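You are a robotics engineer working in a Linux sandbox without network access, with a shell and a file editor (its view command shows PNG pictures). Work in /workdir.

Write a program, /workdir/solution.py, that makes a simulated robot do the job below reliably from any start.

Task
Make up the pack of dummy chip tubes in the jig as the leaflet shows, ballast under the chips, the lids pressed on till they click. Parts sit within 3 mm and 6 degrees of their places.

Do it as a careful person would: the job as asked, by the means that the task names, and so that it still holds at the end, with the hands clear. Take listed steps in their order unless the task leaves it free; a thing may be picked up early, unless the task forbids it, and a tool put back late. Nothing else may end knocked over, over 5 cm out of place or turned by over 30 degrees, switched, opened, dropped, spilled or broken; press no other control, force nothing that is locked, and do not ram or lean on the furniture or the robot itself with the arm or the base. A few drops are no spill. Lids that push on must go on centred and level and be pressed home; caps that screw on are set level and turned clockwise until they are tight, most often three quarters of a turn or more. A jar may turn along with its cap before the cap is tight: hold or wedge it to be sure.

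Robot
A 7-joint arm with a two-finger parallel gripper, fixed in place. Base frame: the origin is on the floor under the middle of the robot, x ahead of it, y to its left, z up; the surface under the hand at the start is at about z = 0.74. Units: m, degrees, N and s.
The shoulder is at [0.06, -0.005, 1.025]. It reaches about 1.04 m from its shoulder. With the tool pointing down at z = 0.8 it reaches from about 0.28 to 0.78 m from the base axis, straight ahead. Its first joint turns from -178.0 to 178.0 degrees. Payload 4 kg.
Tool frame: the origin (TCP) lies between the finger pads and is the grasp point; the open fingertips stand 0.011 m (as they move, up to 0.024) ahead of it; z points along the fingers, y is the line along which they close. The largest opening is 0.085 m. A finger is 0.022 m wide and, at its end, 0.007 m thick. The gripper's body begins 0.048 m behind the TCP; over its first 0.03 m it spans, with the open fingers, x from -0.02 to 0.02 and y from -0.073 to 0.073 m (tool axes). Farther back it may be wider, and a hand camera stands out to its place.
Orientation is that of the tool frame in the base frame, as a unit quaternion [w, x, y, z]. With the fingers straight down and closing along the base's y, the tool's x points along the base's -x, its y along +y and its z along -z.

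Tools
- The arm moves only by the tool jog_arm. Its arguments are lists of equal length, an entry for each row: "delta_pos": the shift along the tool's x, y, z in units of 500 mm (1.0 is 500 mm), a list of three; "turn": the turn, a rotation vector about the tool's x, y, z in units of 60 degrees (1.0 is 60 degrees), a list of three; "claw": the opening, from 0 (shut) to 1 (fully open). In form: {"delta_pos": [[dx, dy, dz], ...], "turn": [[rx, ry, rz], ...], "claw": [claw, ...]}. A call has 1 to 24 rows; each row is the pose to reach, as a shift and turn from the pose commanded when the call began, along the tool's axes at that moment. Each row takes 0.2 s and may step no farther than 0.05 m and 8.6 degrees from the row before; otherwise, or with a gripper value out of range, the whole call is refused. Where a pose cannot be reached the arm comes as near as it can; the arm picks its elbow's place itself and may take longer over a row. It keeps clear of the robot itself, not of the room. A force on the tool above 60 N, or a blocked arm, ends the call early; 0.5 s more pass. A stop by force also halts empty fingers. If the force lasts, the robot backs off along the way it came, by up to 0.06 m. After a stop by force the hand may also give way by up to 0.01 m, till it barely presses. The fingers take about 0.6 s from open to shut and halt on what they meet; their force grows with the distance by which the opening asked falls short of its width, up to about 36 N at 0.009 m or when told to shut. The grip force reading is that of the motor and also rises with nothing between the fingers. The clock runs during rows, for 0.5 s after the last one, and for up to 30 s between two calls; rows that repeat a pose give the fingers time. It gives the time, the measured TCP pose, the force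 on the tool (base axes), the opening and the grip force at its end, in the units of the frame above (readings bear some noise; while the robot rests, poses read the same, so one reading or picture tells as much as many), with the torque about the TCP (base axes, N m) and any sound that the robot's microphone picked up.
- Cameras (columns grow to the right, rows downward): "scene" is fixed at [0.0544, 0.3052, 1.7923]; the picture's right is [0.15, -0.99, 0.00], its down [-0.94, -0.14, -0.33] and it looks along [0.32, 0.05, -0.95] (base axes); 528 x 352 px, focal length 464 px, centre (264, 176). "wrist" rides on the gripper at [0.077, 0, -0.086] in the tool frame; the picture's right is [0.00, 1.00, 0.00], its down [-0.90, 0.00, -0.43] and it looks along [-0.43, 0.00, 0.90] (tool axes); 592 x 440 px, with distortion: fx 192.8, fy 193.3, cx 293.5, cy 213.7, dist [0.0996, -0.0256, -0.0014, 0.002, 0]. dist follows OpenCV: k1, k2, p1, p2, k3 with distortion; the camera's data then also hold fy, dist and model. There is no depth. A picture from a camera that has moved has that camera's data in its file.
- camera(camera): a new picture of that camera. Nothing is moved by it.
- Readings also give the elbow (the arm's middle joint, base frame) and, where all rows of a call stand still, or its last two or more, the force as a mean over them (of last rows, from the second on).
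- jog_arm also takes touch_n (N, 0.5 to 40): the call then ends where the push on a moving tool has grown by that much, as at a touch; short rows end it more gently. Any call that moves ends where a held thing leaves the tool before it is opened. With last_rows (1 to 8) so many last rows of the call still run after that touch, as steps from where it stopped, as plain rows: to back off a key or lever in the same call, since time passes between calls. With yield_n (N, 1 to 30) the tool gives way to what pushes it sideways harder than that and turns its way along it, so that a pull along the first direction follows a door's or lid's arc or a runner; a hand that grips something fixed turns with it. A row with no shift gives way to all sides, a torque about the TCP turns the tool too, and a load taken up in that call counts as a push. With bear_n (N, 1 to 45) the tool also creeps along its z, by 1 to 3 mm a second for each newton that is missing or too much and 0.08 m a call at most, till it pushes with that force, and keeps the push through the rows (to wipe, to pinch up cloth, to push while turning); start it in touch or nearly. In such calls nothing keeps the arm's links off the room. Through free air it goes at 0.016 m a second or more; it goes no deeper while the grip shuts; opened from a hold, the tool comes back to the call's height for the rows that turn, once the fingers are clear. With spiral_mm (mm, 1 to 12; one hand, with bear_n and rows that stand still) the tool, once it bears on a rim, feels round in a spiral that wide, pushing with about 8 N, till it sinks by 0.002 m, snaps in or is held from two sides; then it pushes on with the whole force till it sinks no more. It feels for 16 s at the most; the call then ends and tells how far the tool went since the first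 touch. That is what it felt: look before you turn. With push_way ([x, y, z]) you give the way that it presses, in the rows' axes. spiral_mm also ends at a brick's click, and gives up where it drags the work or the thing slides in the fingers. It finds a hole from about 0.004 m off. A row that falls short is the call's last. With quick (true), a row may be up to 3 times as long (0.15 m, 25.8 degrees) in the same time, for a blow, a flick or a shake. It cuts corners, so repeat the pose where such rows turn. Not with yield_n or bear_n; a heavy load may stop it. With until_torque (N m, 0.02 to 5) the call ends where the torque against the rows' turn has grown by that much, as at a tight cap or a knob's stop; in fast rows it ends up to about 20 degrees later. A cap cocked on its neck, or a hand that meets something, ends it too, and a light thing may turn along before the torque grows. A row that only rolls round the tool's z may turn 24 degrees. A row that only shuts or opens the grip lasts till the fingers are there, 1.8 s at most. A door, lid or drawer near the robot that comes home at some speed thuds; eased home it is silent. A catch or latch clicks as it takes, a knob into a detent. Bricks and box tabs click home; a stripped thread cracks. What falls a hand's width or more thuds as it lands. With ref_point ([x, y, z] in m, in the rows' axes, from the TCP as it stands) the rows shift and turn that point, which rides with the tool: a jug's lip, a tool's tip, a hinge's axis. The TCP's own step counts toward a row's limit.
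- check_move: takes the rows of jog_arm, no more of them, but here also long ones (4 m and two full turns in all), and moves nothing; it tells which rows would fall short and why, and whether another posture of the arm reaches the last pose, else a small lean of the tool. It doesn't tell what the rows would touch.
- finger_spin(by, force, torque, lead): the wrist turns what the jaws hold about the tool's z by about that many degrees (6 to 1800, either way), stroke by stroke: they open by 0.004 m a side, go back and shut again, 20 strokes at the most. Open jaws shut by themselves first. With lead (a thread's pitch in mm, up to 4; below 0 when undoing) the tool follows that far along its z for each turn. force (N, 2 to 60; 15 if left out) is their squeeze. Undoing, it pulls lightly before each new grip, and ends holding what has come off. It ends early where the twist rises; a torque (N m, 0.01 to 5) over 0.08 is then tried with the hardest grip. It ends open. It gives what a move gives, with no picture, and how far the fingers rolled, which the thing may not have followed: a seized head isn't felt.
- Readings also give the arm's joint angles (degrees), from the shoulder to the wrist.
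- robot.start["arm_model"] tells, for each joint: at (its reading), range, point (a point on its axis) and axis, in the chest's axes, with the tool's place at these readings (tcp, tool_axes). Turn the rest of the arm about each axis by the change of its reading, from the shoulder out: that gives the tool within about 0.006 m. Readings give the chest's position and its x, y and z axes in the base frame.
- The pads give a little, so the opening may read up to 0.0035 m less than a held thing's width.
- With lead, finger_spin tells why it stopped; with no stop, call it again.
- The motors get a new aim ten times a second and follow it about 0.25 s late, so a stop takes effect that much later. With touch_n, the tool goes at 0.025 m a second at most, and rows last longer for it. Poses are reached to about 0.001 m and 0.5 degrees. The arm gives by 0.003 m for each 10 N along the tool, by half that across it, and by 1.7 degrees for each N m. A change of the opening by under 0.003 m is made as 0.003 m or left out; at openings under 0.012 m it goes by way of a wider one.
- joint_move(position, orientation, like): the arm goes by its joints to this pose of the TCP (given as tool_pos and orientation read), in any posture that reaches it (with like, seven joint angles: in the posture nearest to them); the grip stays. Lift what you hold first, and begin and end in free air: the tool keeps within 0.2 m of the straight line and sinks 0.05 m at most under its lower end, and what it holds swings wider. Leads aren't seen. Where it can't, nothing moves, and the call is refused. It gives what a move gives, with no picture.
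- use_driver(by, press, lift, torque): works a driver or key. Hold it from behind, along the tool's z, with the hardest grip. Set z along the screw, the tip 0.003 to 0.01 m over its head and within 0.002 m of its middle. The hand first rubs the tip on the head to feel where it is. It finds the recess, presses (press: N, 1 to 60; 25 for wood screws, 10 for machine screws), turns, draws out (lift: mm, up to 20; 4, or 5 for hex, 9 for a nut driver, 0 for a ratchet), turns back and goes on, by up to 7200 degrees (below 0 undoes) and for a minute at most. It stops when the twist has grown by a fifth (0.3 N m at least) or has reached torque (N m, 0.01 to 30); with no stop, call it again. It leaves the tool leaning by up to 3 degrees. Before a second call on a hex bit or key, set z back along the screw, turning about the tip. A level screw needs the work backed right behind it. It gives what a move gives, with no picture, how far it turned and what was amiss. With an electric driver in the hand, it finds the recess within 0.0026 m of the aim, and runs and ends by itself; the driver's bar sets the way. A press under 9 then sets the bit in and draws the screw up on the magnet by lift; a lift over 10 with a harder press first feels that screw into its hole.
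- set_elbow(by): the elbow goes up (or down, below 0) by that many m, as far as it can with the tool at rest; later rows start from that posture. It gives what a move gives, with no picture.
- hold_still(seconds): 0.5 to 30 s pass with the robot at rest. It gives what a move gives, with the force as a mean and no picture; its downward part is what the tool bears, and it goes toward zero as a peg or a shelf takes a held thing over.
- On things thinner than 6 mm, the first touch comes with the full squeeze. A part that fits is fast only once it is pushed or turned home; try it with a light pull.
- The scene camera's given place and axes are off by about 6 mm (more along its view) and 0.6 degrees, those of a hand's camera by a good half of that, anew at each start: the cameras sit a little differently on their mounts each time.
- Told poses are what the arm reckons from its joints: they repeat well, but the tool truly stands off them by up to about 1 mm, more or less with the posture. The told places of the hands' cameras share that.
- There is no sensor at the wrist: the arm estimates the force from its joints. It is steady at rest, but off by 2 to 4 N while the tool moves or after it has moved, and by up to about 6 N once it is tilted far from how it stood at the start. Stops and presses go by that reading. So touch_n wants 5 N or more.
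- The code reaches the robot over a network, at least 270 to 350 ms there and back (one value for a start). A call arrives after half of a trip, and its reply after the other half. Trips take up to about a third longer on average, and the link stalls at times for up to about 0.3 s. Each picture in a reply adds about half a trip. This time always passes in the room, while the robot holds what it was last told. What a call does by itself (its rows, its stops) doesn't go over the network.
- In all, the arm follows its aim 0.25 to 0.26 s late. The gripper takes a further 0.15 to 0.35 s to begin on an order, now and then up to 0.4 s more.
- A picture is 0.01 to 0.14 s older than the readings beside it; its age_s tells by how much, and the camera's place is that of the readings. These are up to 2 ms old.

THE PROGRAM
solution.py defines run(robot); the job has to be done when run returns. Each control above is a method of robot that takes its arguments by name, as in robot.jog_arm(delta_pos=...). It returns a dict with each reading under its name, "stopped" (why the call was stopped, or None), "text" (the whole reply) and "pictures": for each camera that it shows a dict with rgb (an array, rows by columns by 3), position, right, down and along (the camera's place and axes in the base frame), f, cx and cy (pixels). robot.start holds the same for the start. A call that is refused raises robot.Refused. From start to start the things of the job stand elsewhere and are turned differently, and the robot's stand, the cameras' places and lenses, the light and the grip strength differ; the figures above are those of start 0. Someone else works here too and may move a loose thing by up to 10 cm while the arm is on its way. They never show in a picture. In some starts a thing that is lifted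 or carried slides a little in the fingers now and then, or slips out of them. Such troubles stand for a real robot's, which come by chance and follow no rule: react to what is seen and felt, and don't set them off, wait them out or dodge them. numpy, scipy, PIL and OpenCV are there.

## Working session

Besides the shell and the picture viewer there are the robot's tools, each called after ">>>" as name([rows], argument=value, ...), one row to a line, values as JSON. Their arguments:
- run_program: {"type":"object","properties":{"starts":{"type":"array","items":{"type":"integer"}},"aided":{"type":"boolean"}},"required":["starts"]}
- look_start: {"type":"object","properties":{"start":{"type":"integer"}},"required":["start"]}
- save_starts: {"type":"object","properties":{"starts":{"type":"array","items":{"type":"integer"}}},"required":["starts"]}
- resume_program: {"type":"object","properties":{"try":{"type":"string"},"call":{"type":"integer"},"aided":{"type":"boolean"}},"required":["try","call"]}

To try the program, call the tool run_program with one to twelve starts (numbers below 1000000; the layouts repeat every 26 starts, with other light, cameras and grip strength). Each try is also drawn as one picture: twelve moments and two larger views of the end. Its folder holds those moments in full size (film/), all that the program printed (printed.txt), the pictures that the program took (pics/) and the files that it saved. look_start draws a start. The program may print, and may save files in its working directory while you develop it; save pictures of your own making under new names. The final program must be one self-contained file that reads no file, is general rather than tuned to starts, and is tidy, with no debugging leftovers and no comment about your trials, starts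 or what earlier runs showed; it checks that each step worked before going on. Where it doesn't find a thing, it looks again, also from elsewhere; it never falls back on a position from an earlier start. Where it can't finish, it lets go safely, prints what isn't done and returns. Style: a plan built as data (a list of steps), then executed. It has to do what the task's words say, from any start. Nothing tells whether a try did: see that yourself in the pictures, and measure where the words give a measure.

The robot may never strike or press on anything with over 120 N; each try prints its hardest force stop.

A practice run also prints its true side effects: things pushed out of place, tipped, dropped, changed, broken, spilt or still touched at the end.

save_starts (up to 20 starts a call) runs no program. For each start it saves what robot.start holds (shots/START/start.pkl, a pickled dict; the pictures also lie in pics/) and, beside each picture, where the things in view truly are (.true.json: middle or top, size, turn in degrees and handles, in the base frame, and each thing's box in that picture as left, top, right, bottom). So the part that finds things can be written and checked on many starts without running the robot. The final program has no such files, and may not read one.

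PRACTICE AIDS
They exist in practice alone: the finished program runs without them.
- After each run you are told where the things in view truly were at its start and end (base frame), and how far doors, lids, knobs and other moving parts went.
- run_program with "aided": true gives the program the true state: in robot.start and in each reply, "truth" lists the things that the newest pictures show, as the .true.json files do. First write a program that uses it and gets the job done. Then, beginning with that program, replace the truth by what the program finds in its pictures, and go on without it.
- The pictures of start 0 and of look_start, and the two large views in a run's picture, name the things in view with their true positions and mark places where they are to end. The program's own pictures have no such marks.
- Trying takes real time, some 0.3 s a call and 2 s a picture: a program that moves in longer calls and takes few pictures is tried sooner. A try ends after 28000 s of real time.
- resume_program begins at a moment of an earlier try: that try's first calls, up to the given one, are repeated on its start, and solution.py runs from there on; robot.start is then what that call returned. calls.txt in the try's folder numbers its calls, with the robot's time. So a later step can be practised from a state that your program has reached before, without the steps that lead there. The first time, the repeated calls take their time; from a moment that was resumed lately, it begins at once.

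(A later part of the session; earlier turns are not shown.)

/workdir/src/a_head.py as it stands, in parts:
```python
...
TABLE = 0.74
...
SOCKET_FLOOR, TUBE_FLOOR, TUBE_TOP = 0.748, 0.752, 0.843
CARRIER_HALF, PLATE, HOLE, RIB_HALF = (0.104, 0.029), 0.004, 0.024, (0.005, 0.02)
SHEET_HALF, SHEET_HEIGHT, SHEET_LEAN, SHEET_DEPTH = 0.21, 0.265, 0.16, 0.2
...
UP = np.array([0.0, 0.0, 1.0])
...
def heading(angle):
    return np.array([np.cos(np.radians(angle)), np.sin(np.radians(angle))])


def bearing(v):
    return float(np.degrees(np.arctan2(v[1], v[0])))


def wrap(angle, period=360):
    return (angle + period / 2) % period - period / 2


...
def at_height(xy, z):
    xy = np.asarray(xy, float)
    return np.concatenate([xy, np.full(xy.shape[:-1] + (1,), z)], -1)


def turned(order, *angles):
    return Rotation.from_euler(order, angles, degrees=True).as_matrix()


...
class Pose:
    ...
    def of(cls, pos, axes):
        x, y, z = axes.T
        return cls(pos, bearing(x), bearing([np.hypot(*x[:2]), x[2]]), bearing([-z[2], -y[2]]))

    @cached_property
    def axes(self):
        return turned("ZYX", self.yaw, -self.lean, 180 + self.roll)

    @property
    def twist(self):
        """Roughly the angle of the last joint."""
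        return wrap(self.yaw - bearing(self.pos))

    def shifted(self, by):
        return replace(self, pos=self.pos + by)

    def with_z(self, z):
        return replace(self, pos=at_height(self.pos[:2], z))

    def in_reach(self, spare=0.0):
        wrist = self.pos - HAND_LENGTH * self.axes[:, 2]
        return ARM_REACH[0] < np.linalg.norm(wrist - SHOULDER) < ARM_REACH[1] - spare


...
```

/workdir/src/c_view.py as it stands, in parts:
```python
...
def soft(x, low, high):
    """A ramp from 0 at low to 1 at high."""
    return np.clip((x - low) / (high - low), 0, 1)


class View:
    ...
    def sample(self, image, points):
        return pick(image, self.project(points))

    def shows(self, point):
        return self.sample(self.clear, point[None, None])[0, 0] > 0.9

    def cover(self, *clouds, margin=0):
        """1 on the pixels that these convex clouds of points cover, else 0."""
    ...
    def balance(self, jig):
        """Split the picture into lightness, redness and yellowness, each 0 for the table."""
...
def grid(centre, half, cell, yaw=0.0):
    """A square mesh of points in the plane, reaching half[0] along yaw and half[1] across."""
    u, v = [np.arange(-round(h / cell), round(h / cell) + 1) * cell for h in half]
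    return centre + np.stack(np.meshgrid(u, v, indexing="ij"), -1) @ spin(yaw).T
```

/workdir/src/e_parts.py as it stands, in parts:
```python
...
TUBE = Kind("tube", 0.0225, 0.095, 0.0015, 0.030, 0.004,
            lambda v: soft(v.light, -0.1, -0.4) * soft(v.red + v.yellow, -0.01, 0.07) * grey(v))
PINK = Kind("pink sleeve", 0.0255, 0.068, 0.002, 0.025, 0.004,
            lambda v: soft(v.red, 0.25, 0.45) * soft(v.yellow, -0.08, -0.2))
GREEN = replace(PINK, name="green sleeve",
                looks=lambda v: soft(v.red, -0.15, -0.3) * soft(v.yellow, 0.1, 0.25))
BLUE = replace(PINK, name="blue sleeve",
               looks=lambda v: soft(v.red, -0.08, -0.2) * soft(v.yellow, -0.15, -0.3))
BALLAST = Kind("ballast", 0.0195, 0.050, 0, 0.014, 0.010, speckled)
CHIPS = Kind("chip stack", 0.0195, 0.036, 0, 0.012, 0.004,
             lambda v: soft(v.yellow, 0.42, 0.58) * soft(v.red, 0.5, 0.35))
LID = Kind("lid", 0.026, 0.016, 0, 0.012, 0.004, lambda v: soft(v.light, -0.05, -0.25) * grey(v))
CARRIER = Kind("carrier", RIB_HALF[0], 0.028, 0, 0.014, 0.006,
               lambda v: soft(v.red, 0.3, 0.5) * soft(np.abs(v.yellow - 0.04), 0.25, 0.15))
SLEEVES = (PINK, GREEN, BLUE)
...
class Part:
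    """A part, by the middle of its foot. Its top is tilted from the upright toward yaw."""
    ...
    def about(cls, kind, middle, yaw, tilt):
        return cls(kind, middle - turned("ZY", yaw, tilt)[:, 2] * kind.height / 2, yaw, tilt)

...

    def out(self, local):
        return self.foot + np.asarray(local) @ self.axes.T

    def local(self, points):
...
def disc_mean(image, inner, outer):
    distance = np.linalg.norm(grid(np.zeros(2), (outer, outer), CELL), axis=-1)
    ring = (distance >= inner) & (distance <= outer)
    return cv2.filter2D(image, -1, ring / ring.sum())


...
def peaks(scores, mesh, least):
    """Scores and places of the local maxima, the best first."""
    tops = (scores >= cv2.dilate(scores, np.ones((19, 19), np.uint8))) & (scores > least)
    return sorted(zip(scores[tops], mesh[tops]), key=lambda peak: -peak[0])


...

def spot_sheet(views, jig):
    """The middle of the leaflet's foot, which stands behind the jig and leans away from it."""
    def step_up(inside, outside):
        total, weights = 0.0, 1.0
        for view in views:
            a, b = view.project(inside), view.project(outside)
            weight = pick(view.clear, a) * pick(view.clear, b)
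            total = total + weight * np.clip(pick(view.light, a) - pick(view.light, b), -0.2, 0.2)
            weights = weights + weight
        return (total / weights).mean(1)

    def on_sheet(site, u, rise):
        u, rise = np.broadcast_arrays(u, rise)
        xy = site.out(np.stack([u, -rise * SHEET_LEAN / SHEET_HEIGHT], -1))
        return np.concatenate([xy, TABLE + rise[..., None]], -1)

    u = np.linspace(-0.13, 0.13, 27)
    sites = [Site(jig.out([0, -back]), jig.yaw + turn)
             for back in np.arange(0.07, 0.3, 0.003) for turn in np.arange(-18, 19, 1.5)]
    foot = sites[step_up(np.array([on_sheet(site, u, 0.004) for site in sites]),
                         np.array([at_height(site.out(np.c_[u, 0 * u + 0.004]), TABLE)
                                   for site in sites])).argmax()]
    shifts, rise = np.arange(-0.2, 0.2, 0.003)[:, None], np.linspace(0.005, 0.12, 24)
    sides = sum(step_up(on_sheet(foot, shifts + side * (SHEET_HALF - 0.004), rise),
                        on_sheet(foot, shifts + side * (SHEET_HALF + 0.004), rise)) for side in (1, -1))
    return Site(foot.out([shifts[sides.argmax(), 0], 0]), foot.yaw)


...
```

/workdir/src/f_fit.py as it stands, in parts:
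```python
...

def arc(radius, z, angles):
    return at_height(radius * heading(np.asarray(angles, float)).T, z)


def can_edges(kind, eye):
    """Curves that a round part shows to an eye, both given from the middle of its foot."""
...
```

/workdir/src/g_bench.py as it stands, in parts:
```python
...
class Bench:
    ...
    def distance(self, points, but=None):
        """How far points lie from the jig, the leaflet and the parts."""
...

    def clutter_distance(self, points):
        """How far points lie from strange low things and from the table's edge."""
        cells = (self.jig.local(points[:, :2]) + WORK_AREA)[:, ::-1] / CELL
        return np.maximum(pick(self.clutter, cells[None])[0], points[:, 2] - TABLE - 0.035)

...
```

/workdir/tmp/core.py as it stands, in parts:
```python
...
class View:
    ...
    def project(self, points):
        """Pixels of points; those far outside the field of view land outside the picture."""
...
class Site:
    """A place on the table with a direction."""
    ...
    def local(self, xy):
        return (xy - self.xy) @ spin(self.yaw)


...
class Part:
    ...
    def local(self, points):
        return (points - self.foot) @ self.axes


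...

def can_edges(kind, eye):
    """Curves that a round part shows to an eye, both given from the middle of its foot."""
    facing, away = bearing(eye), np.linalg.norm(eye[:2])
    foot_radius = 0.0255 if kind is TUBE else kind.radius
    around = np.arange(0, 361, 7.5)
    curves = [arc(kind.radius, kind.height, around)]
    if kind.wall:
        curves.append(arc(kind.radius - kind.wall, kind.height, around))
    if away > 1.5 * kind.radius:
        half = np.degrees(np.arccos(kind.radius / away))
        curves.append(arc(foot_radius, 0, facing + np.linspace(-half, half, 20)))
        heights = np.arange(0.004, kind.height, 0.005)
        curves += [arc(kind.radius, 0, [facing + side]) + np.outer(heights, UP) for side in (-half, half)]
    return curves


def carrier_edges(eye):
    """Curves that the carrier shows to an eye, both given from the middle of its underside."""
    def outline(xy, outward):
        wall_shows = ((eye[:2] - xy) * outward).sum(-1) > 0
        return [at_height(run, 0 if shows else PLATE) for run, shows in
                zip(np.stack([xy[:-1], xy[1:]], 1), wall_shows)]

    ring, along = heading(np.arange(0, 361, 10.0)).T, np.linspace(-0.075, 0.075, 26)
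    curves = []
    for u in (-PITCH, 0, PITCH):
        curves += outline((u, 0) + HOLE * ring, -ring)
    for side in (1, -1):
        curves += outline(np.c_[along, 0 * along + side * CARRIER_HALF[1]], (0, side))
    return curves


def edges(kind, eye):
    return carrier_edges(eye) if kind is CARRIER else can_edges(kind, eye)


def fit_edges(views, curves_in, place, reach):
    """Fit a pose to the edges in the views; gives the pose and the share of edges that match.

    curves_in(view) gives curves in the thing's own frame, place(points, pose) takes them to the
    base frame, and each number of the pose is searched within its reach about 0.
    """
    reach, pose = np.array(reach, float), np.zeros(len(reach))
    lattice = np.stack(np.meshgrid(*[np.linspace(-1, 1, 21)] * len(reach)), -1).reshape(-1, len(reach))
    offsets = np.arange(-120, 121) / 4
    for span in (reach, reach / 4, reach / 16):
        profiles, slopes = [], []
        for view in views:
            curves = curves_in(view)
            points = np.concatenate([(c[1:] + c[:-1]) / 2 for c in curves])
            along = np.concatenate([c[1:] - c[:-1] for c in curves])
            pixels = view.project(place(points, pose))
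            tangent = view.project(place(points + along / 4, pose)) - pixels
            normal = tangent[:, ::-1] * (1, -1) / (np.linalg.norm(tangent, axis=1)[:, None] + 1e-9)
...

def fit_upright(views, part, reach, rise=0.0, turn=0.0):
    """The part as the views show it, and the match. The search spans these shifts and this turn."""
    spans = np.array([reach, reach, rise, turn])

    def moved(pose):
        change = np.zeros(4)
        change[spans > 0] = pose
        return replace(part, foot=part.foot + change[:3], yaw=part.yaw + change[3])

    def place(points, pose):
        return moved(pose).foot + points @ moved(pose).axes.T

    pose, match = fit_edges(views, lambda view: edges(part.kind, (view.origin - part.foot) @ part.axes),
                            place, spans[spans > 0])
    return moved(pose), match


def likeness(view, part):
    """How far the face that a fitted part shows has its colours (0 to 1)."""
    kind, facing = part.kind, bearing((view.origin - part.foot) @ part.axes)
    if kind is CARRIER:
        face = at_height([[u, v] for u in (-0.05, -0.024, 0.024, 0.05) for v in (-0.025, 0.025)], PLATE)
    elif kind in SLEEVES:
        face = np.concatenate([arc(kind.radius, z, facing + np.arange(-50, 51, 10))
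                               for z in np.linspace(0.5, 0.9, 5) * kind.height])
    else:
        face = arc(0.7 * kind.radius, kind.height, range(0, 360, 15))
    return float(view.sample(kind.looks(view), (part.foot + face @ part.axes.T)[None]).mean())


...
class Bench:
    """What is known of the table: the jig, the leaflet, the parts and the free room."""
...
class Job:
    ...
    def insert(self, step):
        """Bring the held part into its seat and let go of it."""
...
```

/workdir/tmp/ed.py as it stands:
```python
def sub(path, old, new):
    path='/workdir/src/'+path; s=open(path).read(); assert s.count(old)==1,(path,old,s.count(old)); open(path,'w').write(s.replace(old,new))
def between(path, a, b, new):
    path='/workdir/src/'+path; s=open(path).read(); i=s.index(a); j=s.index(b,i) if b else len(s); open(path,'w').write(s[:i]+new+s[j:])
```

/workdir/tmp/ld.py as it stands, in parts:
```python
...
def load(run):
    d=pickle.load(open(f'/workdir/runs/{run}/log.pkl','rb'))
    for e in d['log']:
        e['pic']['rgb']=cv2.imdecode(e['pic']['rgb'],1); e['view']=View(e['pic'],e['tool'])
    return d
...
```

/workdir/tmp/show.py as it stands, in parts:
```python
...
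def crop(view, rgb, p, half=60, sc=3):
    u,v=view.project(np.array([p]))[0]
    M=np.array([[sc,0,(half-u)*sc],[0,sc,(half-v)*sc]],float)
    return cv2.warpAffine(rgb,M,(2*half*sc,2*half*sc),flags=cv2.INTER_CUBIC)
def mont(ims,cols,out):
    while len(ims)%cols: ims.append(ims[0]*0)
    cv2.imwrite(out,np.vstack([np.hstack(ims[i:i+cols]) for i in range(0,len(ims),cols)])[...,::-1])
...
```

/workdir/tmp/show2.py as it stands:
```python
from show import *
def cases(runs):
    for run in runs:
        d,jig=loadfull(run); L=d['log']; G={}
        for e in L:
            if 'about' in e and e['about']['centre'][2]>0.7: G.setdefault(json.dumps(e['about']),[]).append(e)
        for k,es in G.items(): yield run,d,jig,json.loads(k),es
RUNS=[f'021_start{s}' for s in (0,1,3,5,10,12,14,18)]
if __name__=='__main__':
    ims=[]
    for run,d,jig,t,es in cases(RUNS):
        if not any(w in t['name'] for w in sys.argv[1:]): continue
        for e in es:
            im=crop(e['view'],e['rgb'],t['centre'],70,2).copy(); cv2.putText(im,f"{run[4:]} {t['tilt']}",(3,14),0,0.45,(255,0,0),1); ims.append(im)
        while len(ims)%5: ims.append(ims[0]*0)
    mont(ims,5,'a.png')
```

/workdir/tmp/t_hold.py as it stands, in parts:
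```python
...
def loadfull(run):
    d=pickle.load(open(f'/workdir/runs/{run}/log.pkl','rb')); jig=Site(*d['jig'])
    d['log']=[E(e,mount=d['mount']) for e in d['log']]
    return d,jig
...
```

View /workdir/tmp/a.png

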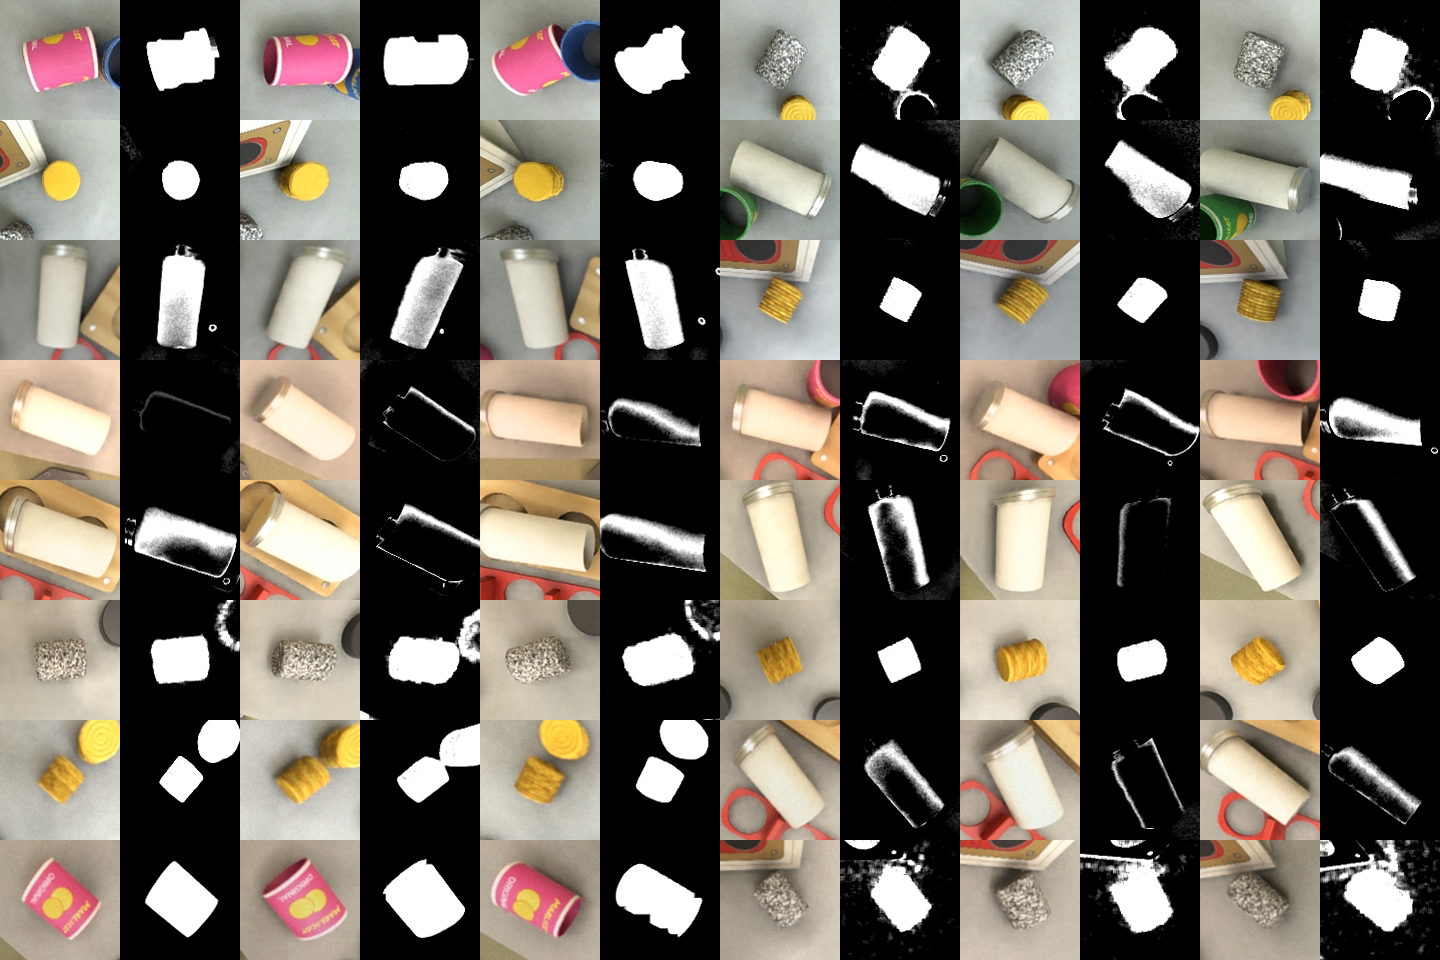

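```bash
cd /workdir && python3 - <<'E'
import sys; sys.path.insert(0,'tmp')
from ed import *
sub('e_parts.py','''    def out(self, local):
        return self.foot + np.asarray(local) @ self.axes.T
''','''    @property
    def flipped(self):
        return Part.about(self.kind, self.middle, self.yaw + 180, 180 - self.tilt)

    @cached_property
    def rims(self):
        """Points round both ends."""
        return self.out(np.concatenate([arc(self.kind.radius, z, range(0, 360, 20))
                                        for z in (0, self.kind.height)]))

    def out(self, local):
        return self.foot + np.asarray(local) @ self.axes.T
''')
sub('f_fit.py','''def arc(radius, z, angles):
    return at_height(radius * heading(np.asarray(angles, float)).T, z)


''','')
sub('a_head.py','''def turned(order''','''def arc(radius, z, angles):
    return at_height(radius * heading(np.asarray(angles, float)).T, z)


def turned(order''')
sub('g_bench.py','''    def clutter_distance(self, points):''','''    def unexplained(self, view):
        """1 on the pixels that show neither the hand, nor the leaflet, nor a known round part."""
        face = grid(np.array([0, 0.5]), (SHEET_HALF, 0.5), 0.035).reshape(-1, 2)
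        known = [part.rims for part in self.loose + self.fitted if part.kind is not CARRIER]
        sheet = on_sheet(self.sheet, face[:, 0], face[:, 1] * SHEET_HEIGHT)
        return view.clear * (1 - view.cover(sheet, *known, margin=1))

    def clutter_distance(self, points):''')
sub('e_parts.py','''    def on_sheet(site, u, rise):
        u, rise = np.broadcast_arrays(u, rise)
        xy = site.out(np.stack([u, -rise * SHEET_LEAN / SHEET_HEIGHT], -1))
        return np.concatenate([xy, TABLE + rise[..., None]], -1)

''','')
sub('e_parts.py','''def spot_sheet(''','''def on_sheet(site, u, rise):
    """Points on the face of a leaflet that stands at this site."""
    u, rise = np.broadcast_arrays(u, rise)
    xy = site.out(np.stack([u, -rise * SHEET_LEAN / SHEET_HEIGHT], -1))
    return np.concatenate([xy, TABLE + rise[..., None]], -1)


def spot_sheet(''')
open('/workdir/src/f_lost.py','w').write('''
# ---------------------------------------------------------------- finding parts that fell

def body(kind, view):
    """Which pixels look like such a part from any side (0 to 1)."""
    if kind is TUBE:
        return soft(view.light, 0.05, 0.18) * soft(np.hypot(view.red, view.yellow), 0.28, 0.18)
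    if kind in SLEEVES:
        return cv2.morphologyEx(kind.looks(view), cv2.MORPH_CLOSE, np.ones((15, 15)))
    if kind is BALLAST:
        return cv2.erode(kind.looks(view), np.ones((5, 5)))
    return kind.looks(view)


def spot_fallen(views, kind, bench):
    """Places where the views show something of this kind's colour that is not known yet."""
    mesh = bench.mesh[::2, ::2]
    weights = [bench.unexplained(view) for view in views]
    images = [cv2.merge([body(kind, view) * weight, weight]) for view, weight in zip(views, weights)]
    best = np.zeros(mesh.shape[:2])
    for z in np.arange(TABLE + min(kind.radius, kind.height / 2), TUBE_TOP + 0.03, 0.012):
        points = at_height(mesh, z)
        total = sum(view.sample(image, points) * soft(np.linalg.norm(points - view.origin, axis=-1), 0.6, 0.3)[..., None]
                    for view, image in zip(views, images))
        share = disc_mean(total[..., 0] / (total[..., 1] + 0.5), 0, 0.45 * kind.radius)
        best = np.maximum(best, share * (bench.distance(points) > -0.01))
    return peaks(best, mesh, 0.4)


def fit_fallen(views, kind, xy, bench):
    """The pose near xy whose outline best covers the part's colour in the views, and the match."""
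    weights = [bench.unexplained(view) for view in views]
    evidence = [((body(kind, view) - 0.4) * weight).astype(np.float32) for view, weight in zip(views, weights)]

    def posed(x):
        part = Part.about(kind, at_height(xy + x[:2], 0), x[3], x[4])
        return replace(part, foot=part.foot + (TABLE + max(x[2], 0) - part.rims[:, 2].min()) * UP)

    def misfit(x):
        rims = posed(x).rims
        masks = [view.cover(rims) for view in views]
        return -sum(cv2.mean(image, mask)[0] * cv2.countNonZero(mask) for image, mask in zip(evidence, masks))

    bounds = [(-0.05, 0.05), (-0.05, 0.05), (-0.02, 0.11), (-100, 100), (-100, 100)]
    ...
''')
E
cat > tmp/t_stray.py <<'E'
from show2 import *
NAME={'plain tube':TUBE,'pink sleeve':PINK,'green sleeve':GREEN,'blue sleeve':BLUE,'ballast weight':BALLAST,'fake chip stack':CHIPS,'tube lid':LID,'tube carrier':CARRIER}
if __name__=='__main__':
    ims=[]
    for run,d,jig,t,es in cases(RUNS):
        kind=NAME[t['name']]
        if kind not in (TUBE,BALLAST): continue
        for e in es[:5:2]:
            v=e['view'].balance(jig)
            m=(np.dstack([body(kind,v)]*3)*255).astype(np.uint8)
            ims+= [crop(v,e['rgb'],t['centre'],110,1),crop(v,m,t['centre'],110,1)]
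        while len(ims)%6: ims.append(ims[0]*0)
    mont(ims,12,'a.png'); cv2.imwrite('a.png',cv2.resize(cv2.imread('a.png'),None,fx=0.6,fy=0.6,interpolation=cv2.INTER_AREA))
E
cd tmp; python3 t_stray.py
```

```text
(no output)
```

View /workdir/tmp/a.png

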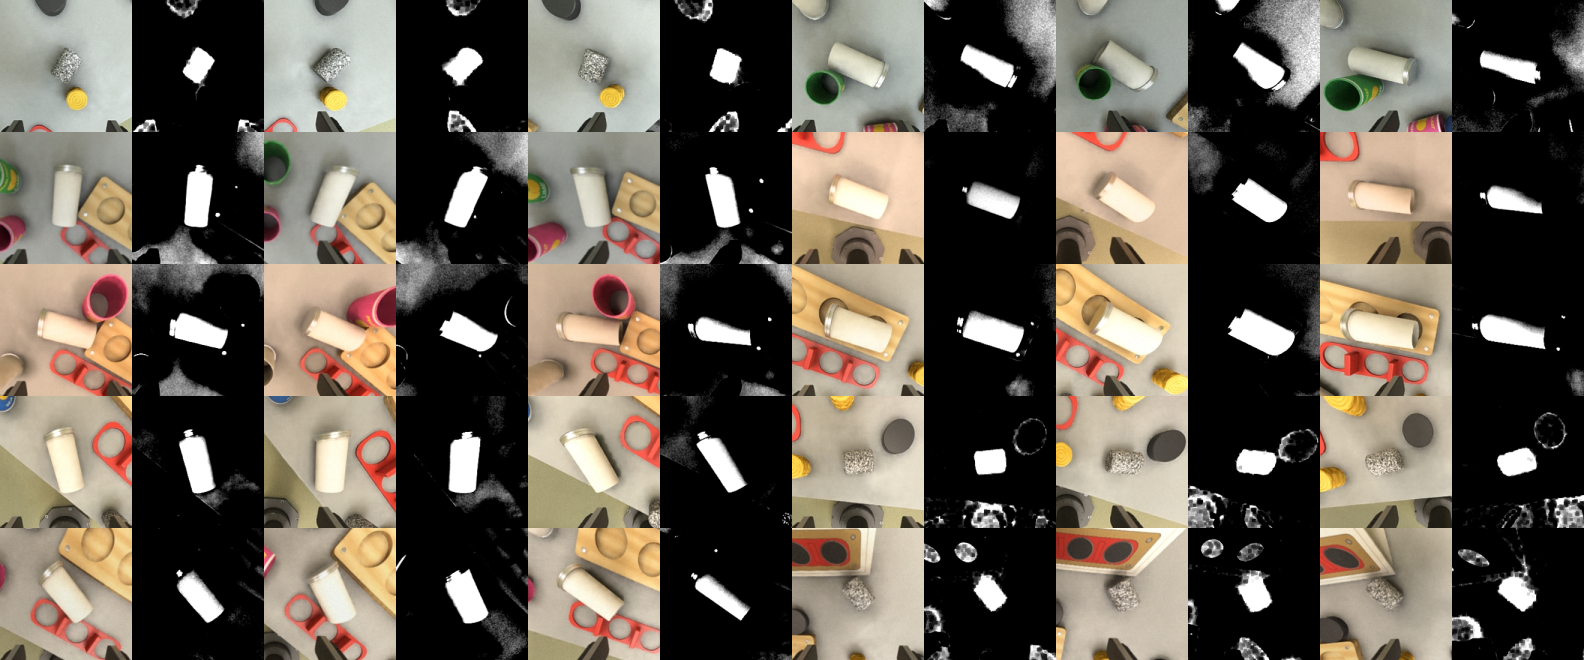

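```bash
cd /workdir && python3 - <<'E'
import sys,re; sys.path.insert(0,'tmp')
from ed import *
sub('a_head.py','CARRIER_HALF, PLATE,','BAND_RADIUS, BAND_HEIGHT = 0.0255, 0.008\nCARRIER_HALF, PLATE,')
between('f_fit.py','def can_edges','def carrier_edges','''def can_edges(kind, eye):
    """Curves that a round part shows to an eye, both given from the middle of its foot."""
    facing, away = bearing(eye), np.linalg.norm(eye[:2])
    half = np.degrees(np.arccos(min(kind.radius / away, 1)))
    around, front = np.arange(0, 361, 7.5), facing + np.linspace(-half, half, 20)
    curves = [arc(kind.radius, kind.height, around if eye[2] > kind.height else front)]
    if kind.wall and eye[2] > kind.height:
        curves.append(arc(kind.radius - kind.wall, kind.height, around))
    if away > 1.5 * kind.radius:
        curves.append(arc(BAND_RADIUS if kind is TUBE else kind.radius, 0, front if eye[2] > 0 else around))
        heights = np.arange(0.004, kind.height, 0.005)
        curves += [arc(kind.radius, 0, [side]) + np.outer(heights, UP) for side in front[[0, -1]]]
    return curves


''')
sub('f_fit.py','''    lattice = np.stack(np.meshgrid(*[np.linspace(-1, 1, 21)] * len(reach)), -1).reshape(-1, len(reach))
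''','''    lattice = np.array(list(product(np.linspace(-1, 1, 21 if len(reach) < 4 else 7), repeat=len(reach))))
''')
sub('f_fit.py','for span in (reach, reach / 4, reach / 16):','for span in (reach, reach / 3, reach / 12):')
between('f_fit.py','def fit_upright','def likeness','''def fit_part(views, part, reach, rise=0.0, turn=0.0, tip=0.0):
    """The part as the views show it, and the match. The search spans these shifts and turns."""
    spans = np.array([reach, reach, rise, tip, tip, turn])

    def place(points, pose):
        change = np.zeros(6)
        change[spans > 0] = pose
        axes = part.axes @ Rotation.from_rotvec(change[3:], degrees=True).as_matrix()
        return part.middle + change[:3] + (points - part.kind.height / 2 * UP) @ axes.T

    pose, match = fit_edges(views, lambda view: edges(part.kind, part.local(view.origin)),
                            place, spans[spans > 0])
    foot, axis = place(np.array([0 * UP, UP]), pose)
    if tip:
        return Part(part.kind, foot, *direction(axis - foot)), match
    return replace(part, foot=foot, yaw=part.yaw + (pose[-1] if turn else 0)), match


''')
sub('a_head.py','''def wrap(''','''def direction(v):
    """The bearing of a vector and its angle from the upright."""
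    return bearing(v), bearing([v[2], np.hypot(v[0], v[1])])


def wrap(''')
for f in ('g_bench.py','h_job.py'):
    p='/workdir/src/'+f; s=open(p).read(); open(p,'w').write(s.replace('fit_upright','fit_part'))
sub('f_lost.py','''        return soft(view.light, 0.05, 0.18) * soft(np.hypot(view.red, view.yellow), 0.28, 0.18)
''','''        light = cv2.blur(view.light, (3, 3))
        light = np.minimum(light, cv2.morphologyEx(light, cv2.MORPH_TOPHAT, np.ones((75, 75))))
        return soft(light, 0.05, 0.18) * soft(np.hypot(view.red, view.yellow), 0.28, 0.18)
''')
between('f_lost.py','def fit_fallen',None,'''def fit_fallen(views, kind, xy, bench):
    """The pose near xy whose outline best covers the part's colour, and how much of it has that."""
    weights = [bench.unexplained(view) for view in views]
    evidence = [(body(kind, view) - 0.4) * weight for view, weight in zip(views, weights)]

    def posed(x):
        part = Part.about(kind, at_height(xy + x[:2], 0), bearing(x[3:]), np.hypot(*x[3:]))
        return replace(part, foot=part.foot + (TABLE + max(x[2], 0) - part.rims[:, 2].min()) * UP)

    def covered(images, part):
        masks = [view.cover(part.rims) for view in views]
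        return sum(cv2.mean(image, mask)[0] * cv2.countNonZero(mask) for image, mask in zip(images, masks))

    bounds = [(-0.05, 0.05)] * 2 + [(-0.02, 0.11)] + [(-100, 100)] * 2
    part = posed(differential_evolution(lambda x: -covered(evidence, posed(x)), bounds, maxiter=60,
                                        tol=0.002, polish=False, seed=0).x)
    return part, 0.4 + covered(evidence, part) / (covered(weights, part) + 100)
''')
E
cat > tmp/t_stray.py <<'E'
from show2 import *
import core
NAME={'plain tube':TUBE,'pink sleeve':PINK,'green sleeve':GREEN,'blue sleeve':BLUE,'ballast weight':BALLAST,'fake chip stack':CHIPS,'tube lid':LID,'tube carrier':CARRIER}
def bench_of(d,jig,es,t):
    b=Bench(jig,Site(*d['sheet'])); T={}
    for e in es:
        for u in e['truth']:
            if u['name'] in NAME and u['centre']!=t['centre'] and not u.get('tilt',0)%180: T[tuple(u['centre'])]=u
    b.loose=[Part.about(NAME[u['name']],np.array(u['centre']),u['yaw'],0) for u in T.values()]
    return b
def draw(v,rgb,part,c,col=(255,0,0),half=70,sc=2):
    im=crop(v,rgb,c,half,sc).copy(); o=v.project(np.array([c]))[0]
    for cu in edges(part.kind,part.local(v.origin)):
        cv2.polylines(im,[(((v.project(part.out(cu))-o)+half)*sc*16).astype(np.int32)],False,col,1,cv2.LINE_AA,4)
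    return im
if __name__=='__main__':
    ims=[]; R=[]
    for run,d,jig,t,es in cases(RUNS):
        kind=NAME[t['name']]
        es=[e for i,e in enumerate(es) if i!=3]
        V=[e['view'].balance(jig) for e in es]; b=bench_of(d,jig,es,t); c=np.array(t['centre'])
        t0=time.time(); p,m=fit_fallen(V,kind,c[:2]+(0.015,-0.01),b)
        out=[fit_part(V,q,0.006,0.006,tip=8) for q in (p,p.flipped)]
        print(run,kind.name,t['tilt'],'|',(p.middle-c)*1000,round(p.yaw),round(p.tilt),round(m,2),'|',*[f'{(q.middle-c)*1000} {q.yaw:.0f} {q.tilt:.0f} {mm:.2f};' for q,mm in out],round(time.time()-t0,1),flush=True)
        q=max(out,key=lambda o:o[1])[0]; R.append((run,t,p))
        ims+=[draw(V[0],es[0]['rgb'],p,c,half=60),draw(V[0],es[0]['rgb'],q,c,half=60)]
    mont(ims,6,'a.png'); pickle.dump([(r,t,p.foot,p.yaw,p.tilt) for r,t,p in R],open('stray.pkl','wb'))
E
cd tmp; python3 t_stray.py
```

```text
021_start0 pink sleeve 90 | [ 4.099 -2.515  0.518] 161 90 0.87 | [ 0.933 -1.015  0.185] 162 89 0.51; [ 0.599 -1.015  0.185] -17 89 0.46; 2.8
021_start0 ballast 90 | [-0.379  0.108 -0.354] -24 90 0.95 | [-0.712 -0.392 -2.854] -25 92 0.32; [-0.546 -0.226 -2.521] 155 88 0.32; 2.9
021_start0 chip stack 180 | [-0.346 -0.049  0.344] 8 1 0.9 | [-0.346 -0.216 -1.156] -83 3 0.56; [-0.346 -0.382 -1.822] 97 176 0.49; 3.1
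021_start0 tube 92 | [-2.679 -4.069  1.322] 137 87 0.69 | [-0.179 -0.569  1.822] 132 92 0.44; [ 0.154 -0.902  1.822] -48 88 0.38; 4.7
021_start0 lid 180 | [1.254 0.762 1.759] 167 4 0.97 | [ 0.254 -0.238 -0.408] 122 8 0.51; [-0.079 -1.238 -0.241] 61 168 0.49; 2.8
021_start1 tube 92 | [-1.243 -0.495  0.721] -153 93 0.81 | [0.423 0.005 1.554] -154 93 0.52; [1.423 0.339 0.221] 27 84 0.45; 3.6
021_start1 lid 180 | [ 7.829  3.247 14.193] -51 26 0.96 | [2.329 1.914 5.693] -39 31 0.34; [2.162 1.914 5.693] 142 148 0.34; 2.9
021_start5 chip stack 90 | [-0.034 -0.8    0.512] 164 90 0.83 | [ 3.966 -0.634  2.512] 160 98 0.36; [ 3.966 -0.634  2.346] -20 82 0.36; 4.6
021_start10 tube 92 | [-2.201 -2.393 -1.437] 83 90 0.66 | [-0.701  0.94   0.229] 82 83 0.38; [-0.868 -0.227  0.896] -97 92 0.47; 3.9
021_start10 tube 92 | [-1.311 -2.646 -1.429] 106 90 0.69 | [-0.644 -0.146 -0.095] 106 83 0.38; [-0.311 -1.146  0.238] -73 91 0.47; 6.4
021_start10 lid 180 | [0.803 0.227 0.565] 139 1 0.97 | [ 0.47   0.394 -1.102] -140 4 0.58; [ 0.303  0.394 -1.102] 32 176 0.56; 2.6
021_start12 tube 90 | [-1.975 -2.562 -5.326] -84 84 0.74 | [-0.642  0.105  0.007] -86 89 0.48; [-0.475  0.438  1.007] 94 87 0.37; 3.4
021_start12 tube 92 | [-2.32  -1.196 -0.115] 55 88 0.76 | [-0.987  0.637 -0.781] 55 83 0.41; [-1.32  -0.03   1.052] -125 93 0.46; 3.6
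021_start12 ballast 90 | [ 0.012  0.007 -0.417] 101 90 0.93 | [ 2.845  2.507 -6.917] 105 83 0.27; [ 3.179  2.674 -6.917] -75 97 0.28; 2.5
021_start12 chip stack 90 | [-1.515  1.342 -0.355] 104 90 0.85 | [-0.682  1.176 -3.022] 104 89 0.46; [-1.015  1.176 -2.855] -76 92 0.46; 4.8
021_start12 lid 180 | [4.767 2.952 5.83 ] -1 13 0.95 | [ 0.101 -0.381 -2.67 ] 17 11 0.42; [-0.733  0.786 -0.003] -117 172 0.51; 2.5
021_start14 chip stack 90 | [ 0.555 -1.389 -0.276] 166 91 0.83 | [-0.612 -1.555 -3.609] 164 87 0.45; [-0.612 -1.555 -3.609] -16 93 0.44; 3.4
021_start18 tube 92 | [-3.984 -9.655 -0.875] 73 89 0.7 | [-0.984 -6.321  4.959] 76 97 0.37; [-0.318 -5.488  5.959] -106 85 0.35; 6.1
021_start18 pink sleeve 90 | [ 0.023 -2.549  0.531] -85 90 0.73 | [ 0.19  -1.383  0.698] -85 90 0.55; [ 0.19  -1.549  0.365] 95 89 0.57; 3.6
021_start18 ballast 90 | [ 0.741 -0.142 -0.123] -139 91 0.93 | [ 3.408 -2.308 -1.623] -132 100 0.26; [-0.426 -0.808 -2.623] 48 90 0.24; 2.3
021_start18 lid 180 | [ 1.672 -0.994  6.05 ] 153 14 0.96 | [-0.161 -0.161 -0.783] 125 11 0.47; [-0.161 -0.161 -0.783] -55 169 0.47; 2.4
```

View /workdir/tmp/a.png

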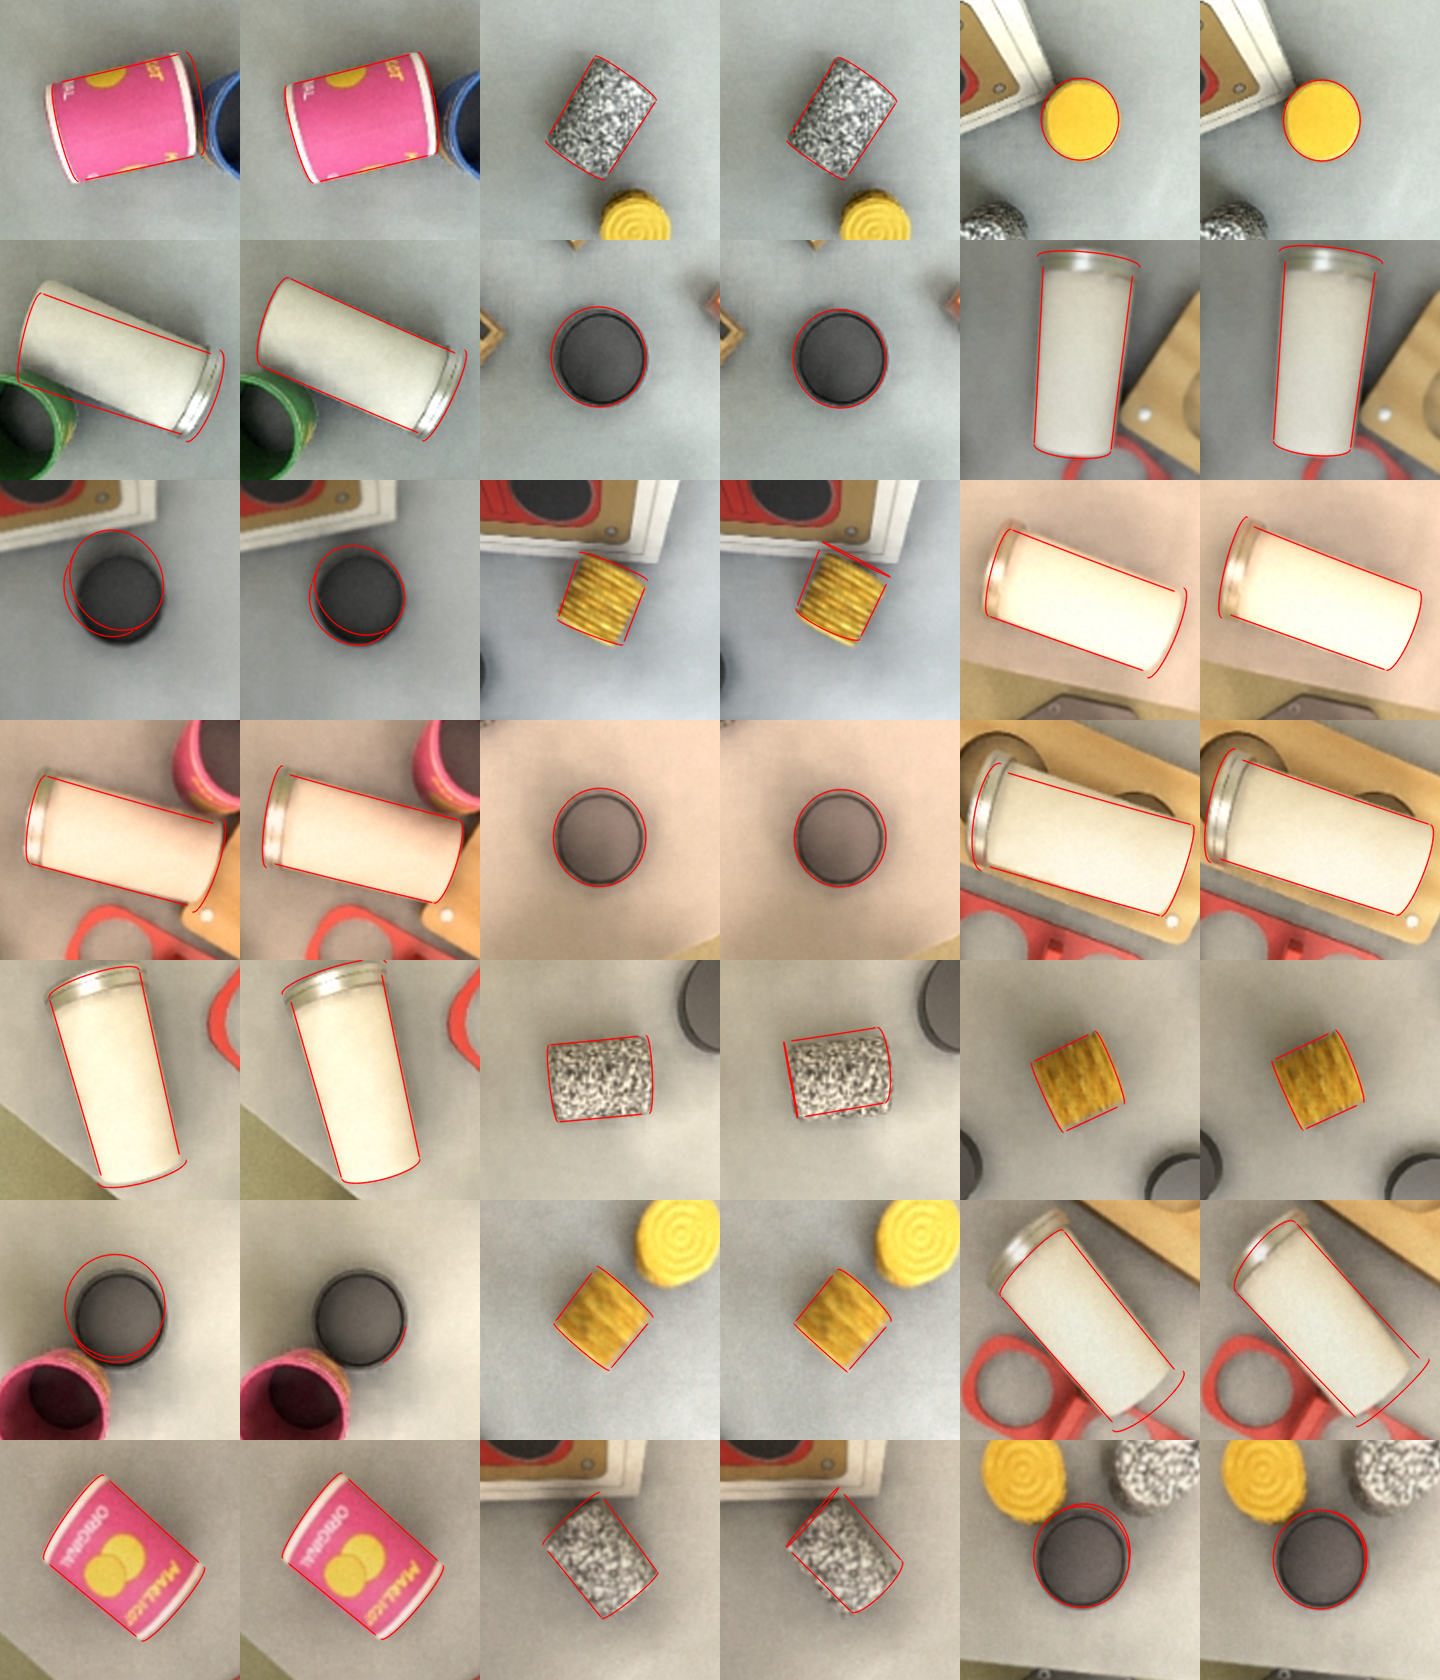

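```bash
cd /workdir && python3 - <<'E'
import sys,re; sys.path.insert(0,'tmp')
from ed import *
sub('f_fit.py','''        heights = np.arange(0.004, kind.height, 0.005)
''','''        if kind is TUBE and eye[2] < 0.2:
            curves.append(arc(BAND_RADIUS, BAND_HEIGHT, front))
        heights = np.arange(0.004, kind.height, 0.005)
''')
sub('f_lost.py','''    return kind.looks(view)


def spot_fallen''','''    return kind.looks(view) * (soft(view.light, -0.2, -0.4) if kind is LID else 1)


def spot_fallen''')
E
cat > tmp/t_band.py <<'E'
from t_stray import *
import matplotlib; matplotlib.use('Agg'); import matplotlib.pyplot as plt
E
cat > tmp/t_band.py <<'E'
from t_stray import *
S=pickle.load(open('stray.pkl','rb')); ims=[]
for run,d,jig,t,es in cases(RUNS):
    kind=NAME[t['name']]
    if kind is not TUBE: continue
    p=[Part(kind,*s[2:]) for s in S if s[0]==run and s[1]==t][0]; c=np.array(t['centre'])
    V=[e['view'].balance(jig) for i,e in enumerate(es) if i!=3]
    row=[]
    for bh in (0.006,0.007,0.008,0.009,0.010,0.011,0.012):
        core.BAND_HEIGHT=bh
        out=[fit_part(V,replace(q,foot=q.out(-0.003*UP)),0.007,0.006,tip=8) for q in (p,p.flipped)]
        out.sort(key=lambda o:-o[1]); row.append(f'{out[0][1]:.2f}/{out[1][1]:.2f} {np.linalg.norm(out[0][0].middle-c)*1000:.1f} {out[0][0].tilt:.0f}')
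    print(run,' | '.join(row),flush=True)
E
cd tmp; python3 t_band.py
```

```text
021_start0 0.38/0.32 2.4 92 | 0.39/0.32 2.4 92 | 0.43/0.32 1.1 92 | 0.42/0.32 1.3 92 | 0.43/0.32 0.9 91 | 0.41/0.32 0.9 91 | 0.39/0.32 2.5 92
021_start1 0.45/0.39 2.4 92 | 0.46/0.39 1.2 94 | 0.47/0.39 1.1 93 | 0.47/0.39 1.1 93 | 0.47/0.39 2.0 92 | 0.45/0.40 2.2 92 | 0.45/0.39 1.1 94
021_start10 0.36/0.32 1.4 90 | 0.36/0.32 1.4 90 | 0.37/0.32 2.3 89 | 0.40/0.32 1.5 90 | 0.44/0.32 0.9 91 | 0.37/0.32 1.3 90 | 0.36/0.32 1.4 90
021_start10 0.40/0.34 1.0 91 | 0.42/0.34 1.2 92 | 0.44/0.34 1.3 92 | 0.44/0.34 1.2 92 | 0.44/0.33 1.2 91 | 0.39/0.34 1.5 91 | 0.41/0.34 1.1 92
021_start12 0.41/0.32 1.2 90 | 0.41/0.32 0.7 90 | 0.45/0.32 1.0 89 | 0.45/0.32 0.8 90 | 0.45/0.32 0.9 89 | 0.43/0.32 0.8 90 | 0.42/0.32 1.2 91
021_start12 0.40/0.33 2.1 94 | 0.41/0.33 2.0 94 | 0.41/0.29 2.5 92 | 0.44/0.29 1.5 92 | 0.41/0.35 1.9 94 | 0.40/0.36 1.7 93 | 0.39/0.34 1.9 94
021_start18 0.43/0.33 2.4 94 | 0.44/0.34 2.2 94 | 0.45/0.34 2.0 93 | 0.46/0.35 2.3 93 | 0.44/0.35 2.6 94 | 0.43/0.33 2.3 94 | 0.43/0.33 2.2 94
```

```bash
cd /workdir && python3 - <<'E'
import sys,re; sys.path.insert(0,'tmp')
from ed import *
sub('a_head.py','0.0255, 0.008\n','0.0255, 0.009\n')
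sub('f_fit.py','if kind is TUBE and eye[2] < 0.2:','if kind is TUBE:')
E
grep -ah ' tube \[' runs/02[0]_*/notes.txt runs/019_start1[1238]/notes.txt | awk '{print $NF}' | sort -n | head -5
cat > tmp/t_warm.py <<'E'
from t_stray import *
ims=[]
for run,c,rng in (('021_start0',(0.409,0.391,0.803),None),('021_start1',(0.57,0.082,0.803),None),('021_start5',(0.553,0.208,0.803),None),('019_start15',(0.259,0.539,0.8),range(19,23)),('021_start10',(0.597,0.357,0.764),None),('021_start12',(0.608,0.233,0.779),None)):
    d,jig=loadfull(run); L=d['log']; c=np.array(c)
    if rng is None:
        i0=[i for i,e in enumerate(L) if e['tag']=='survey2'][0]; rng=range(i0,len(L))
    cand=[]
    for i in rng:
        v=L[i]['view']
        if v.shows(c): cand.append((np.linalg.norm(v.origin-c),i))
    for _,i in sorted(cand)[:3]:
        v=L[i]['view'].balance(jig)
        w=cv2.blur(v.red+v.yellow,(3,3))
        for m in (L[i]['rgb'],(np.dstack([np.clip(0.5+w*3,0,1)]*3)*255).astype(np.uint8),(np.dstack([np.maximum(body(TUBE,v),soft(w,0.02,0.07)*soft(np.hypot(v.red, v.yellow), 0.28, 0.18))]*3)*255).astype(np.uint8)): ims.append(crop(v,m,c,85,1))
    while len(ims)%9: ims.append(ims[0]*0)
mont(ims,9,'a.png')
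E
cd tmp; python3 t_warm.py
```

```text
0.3328
0.3328
0.3636
0.3671
0.3709
```

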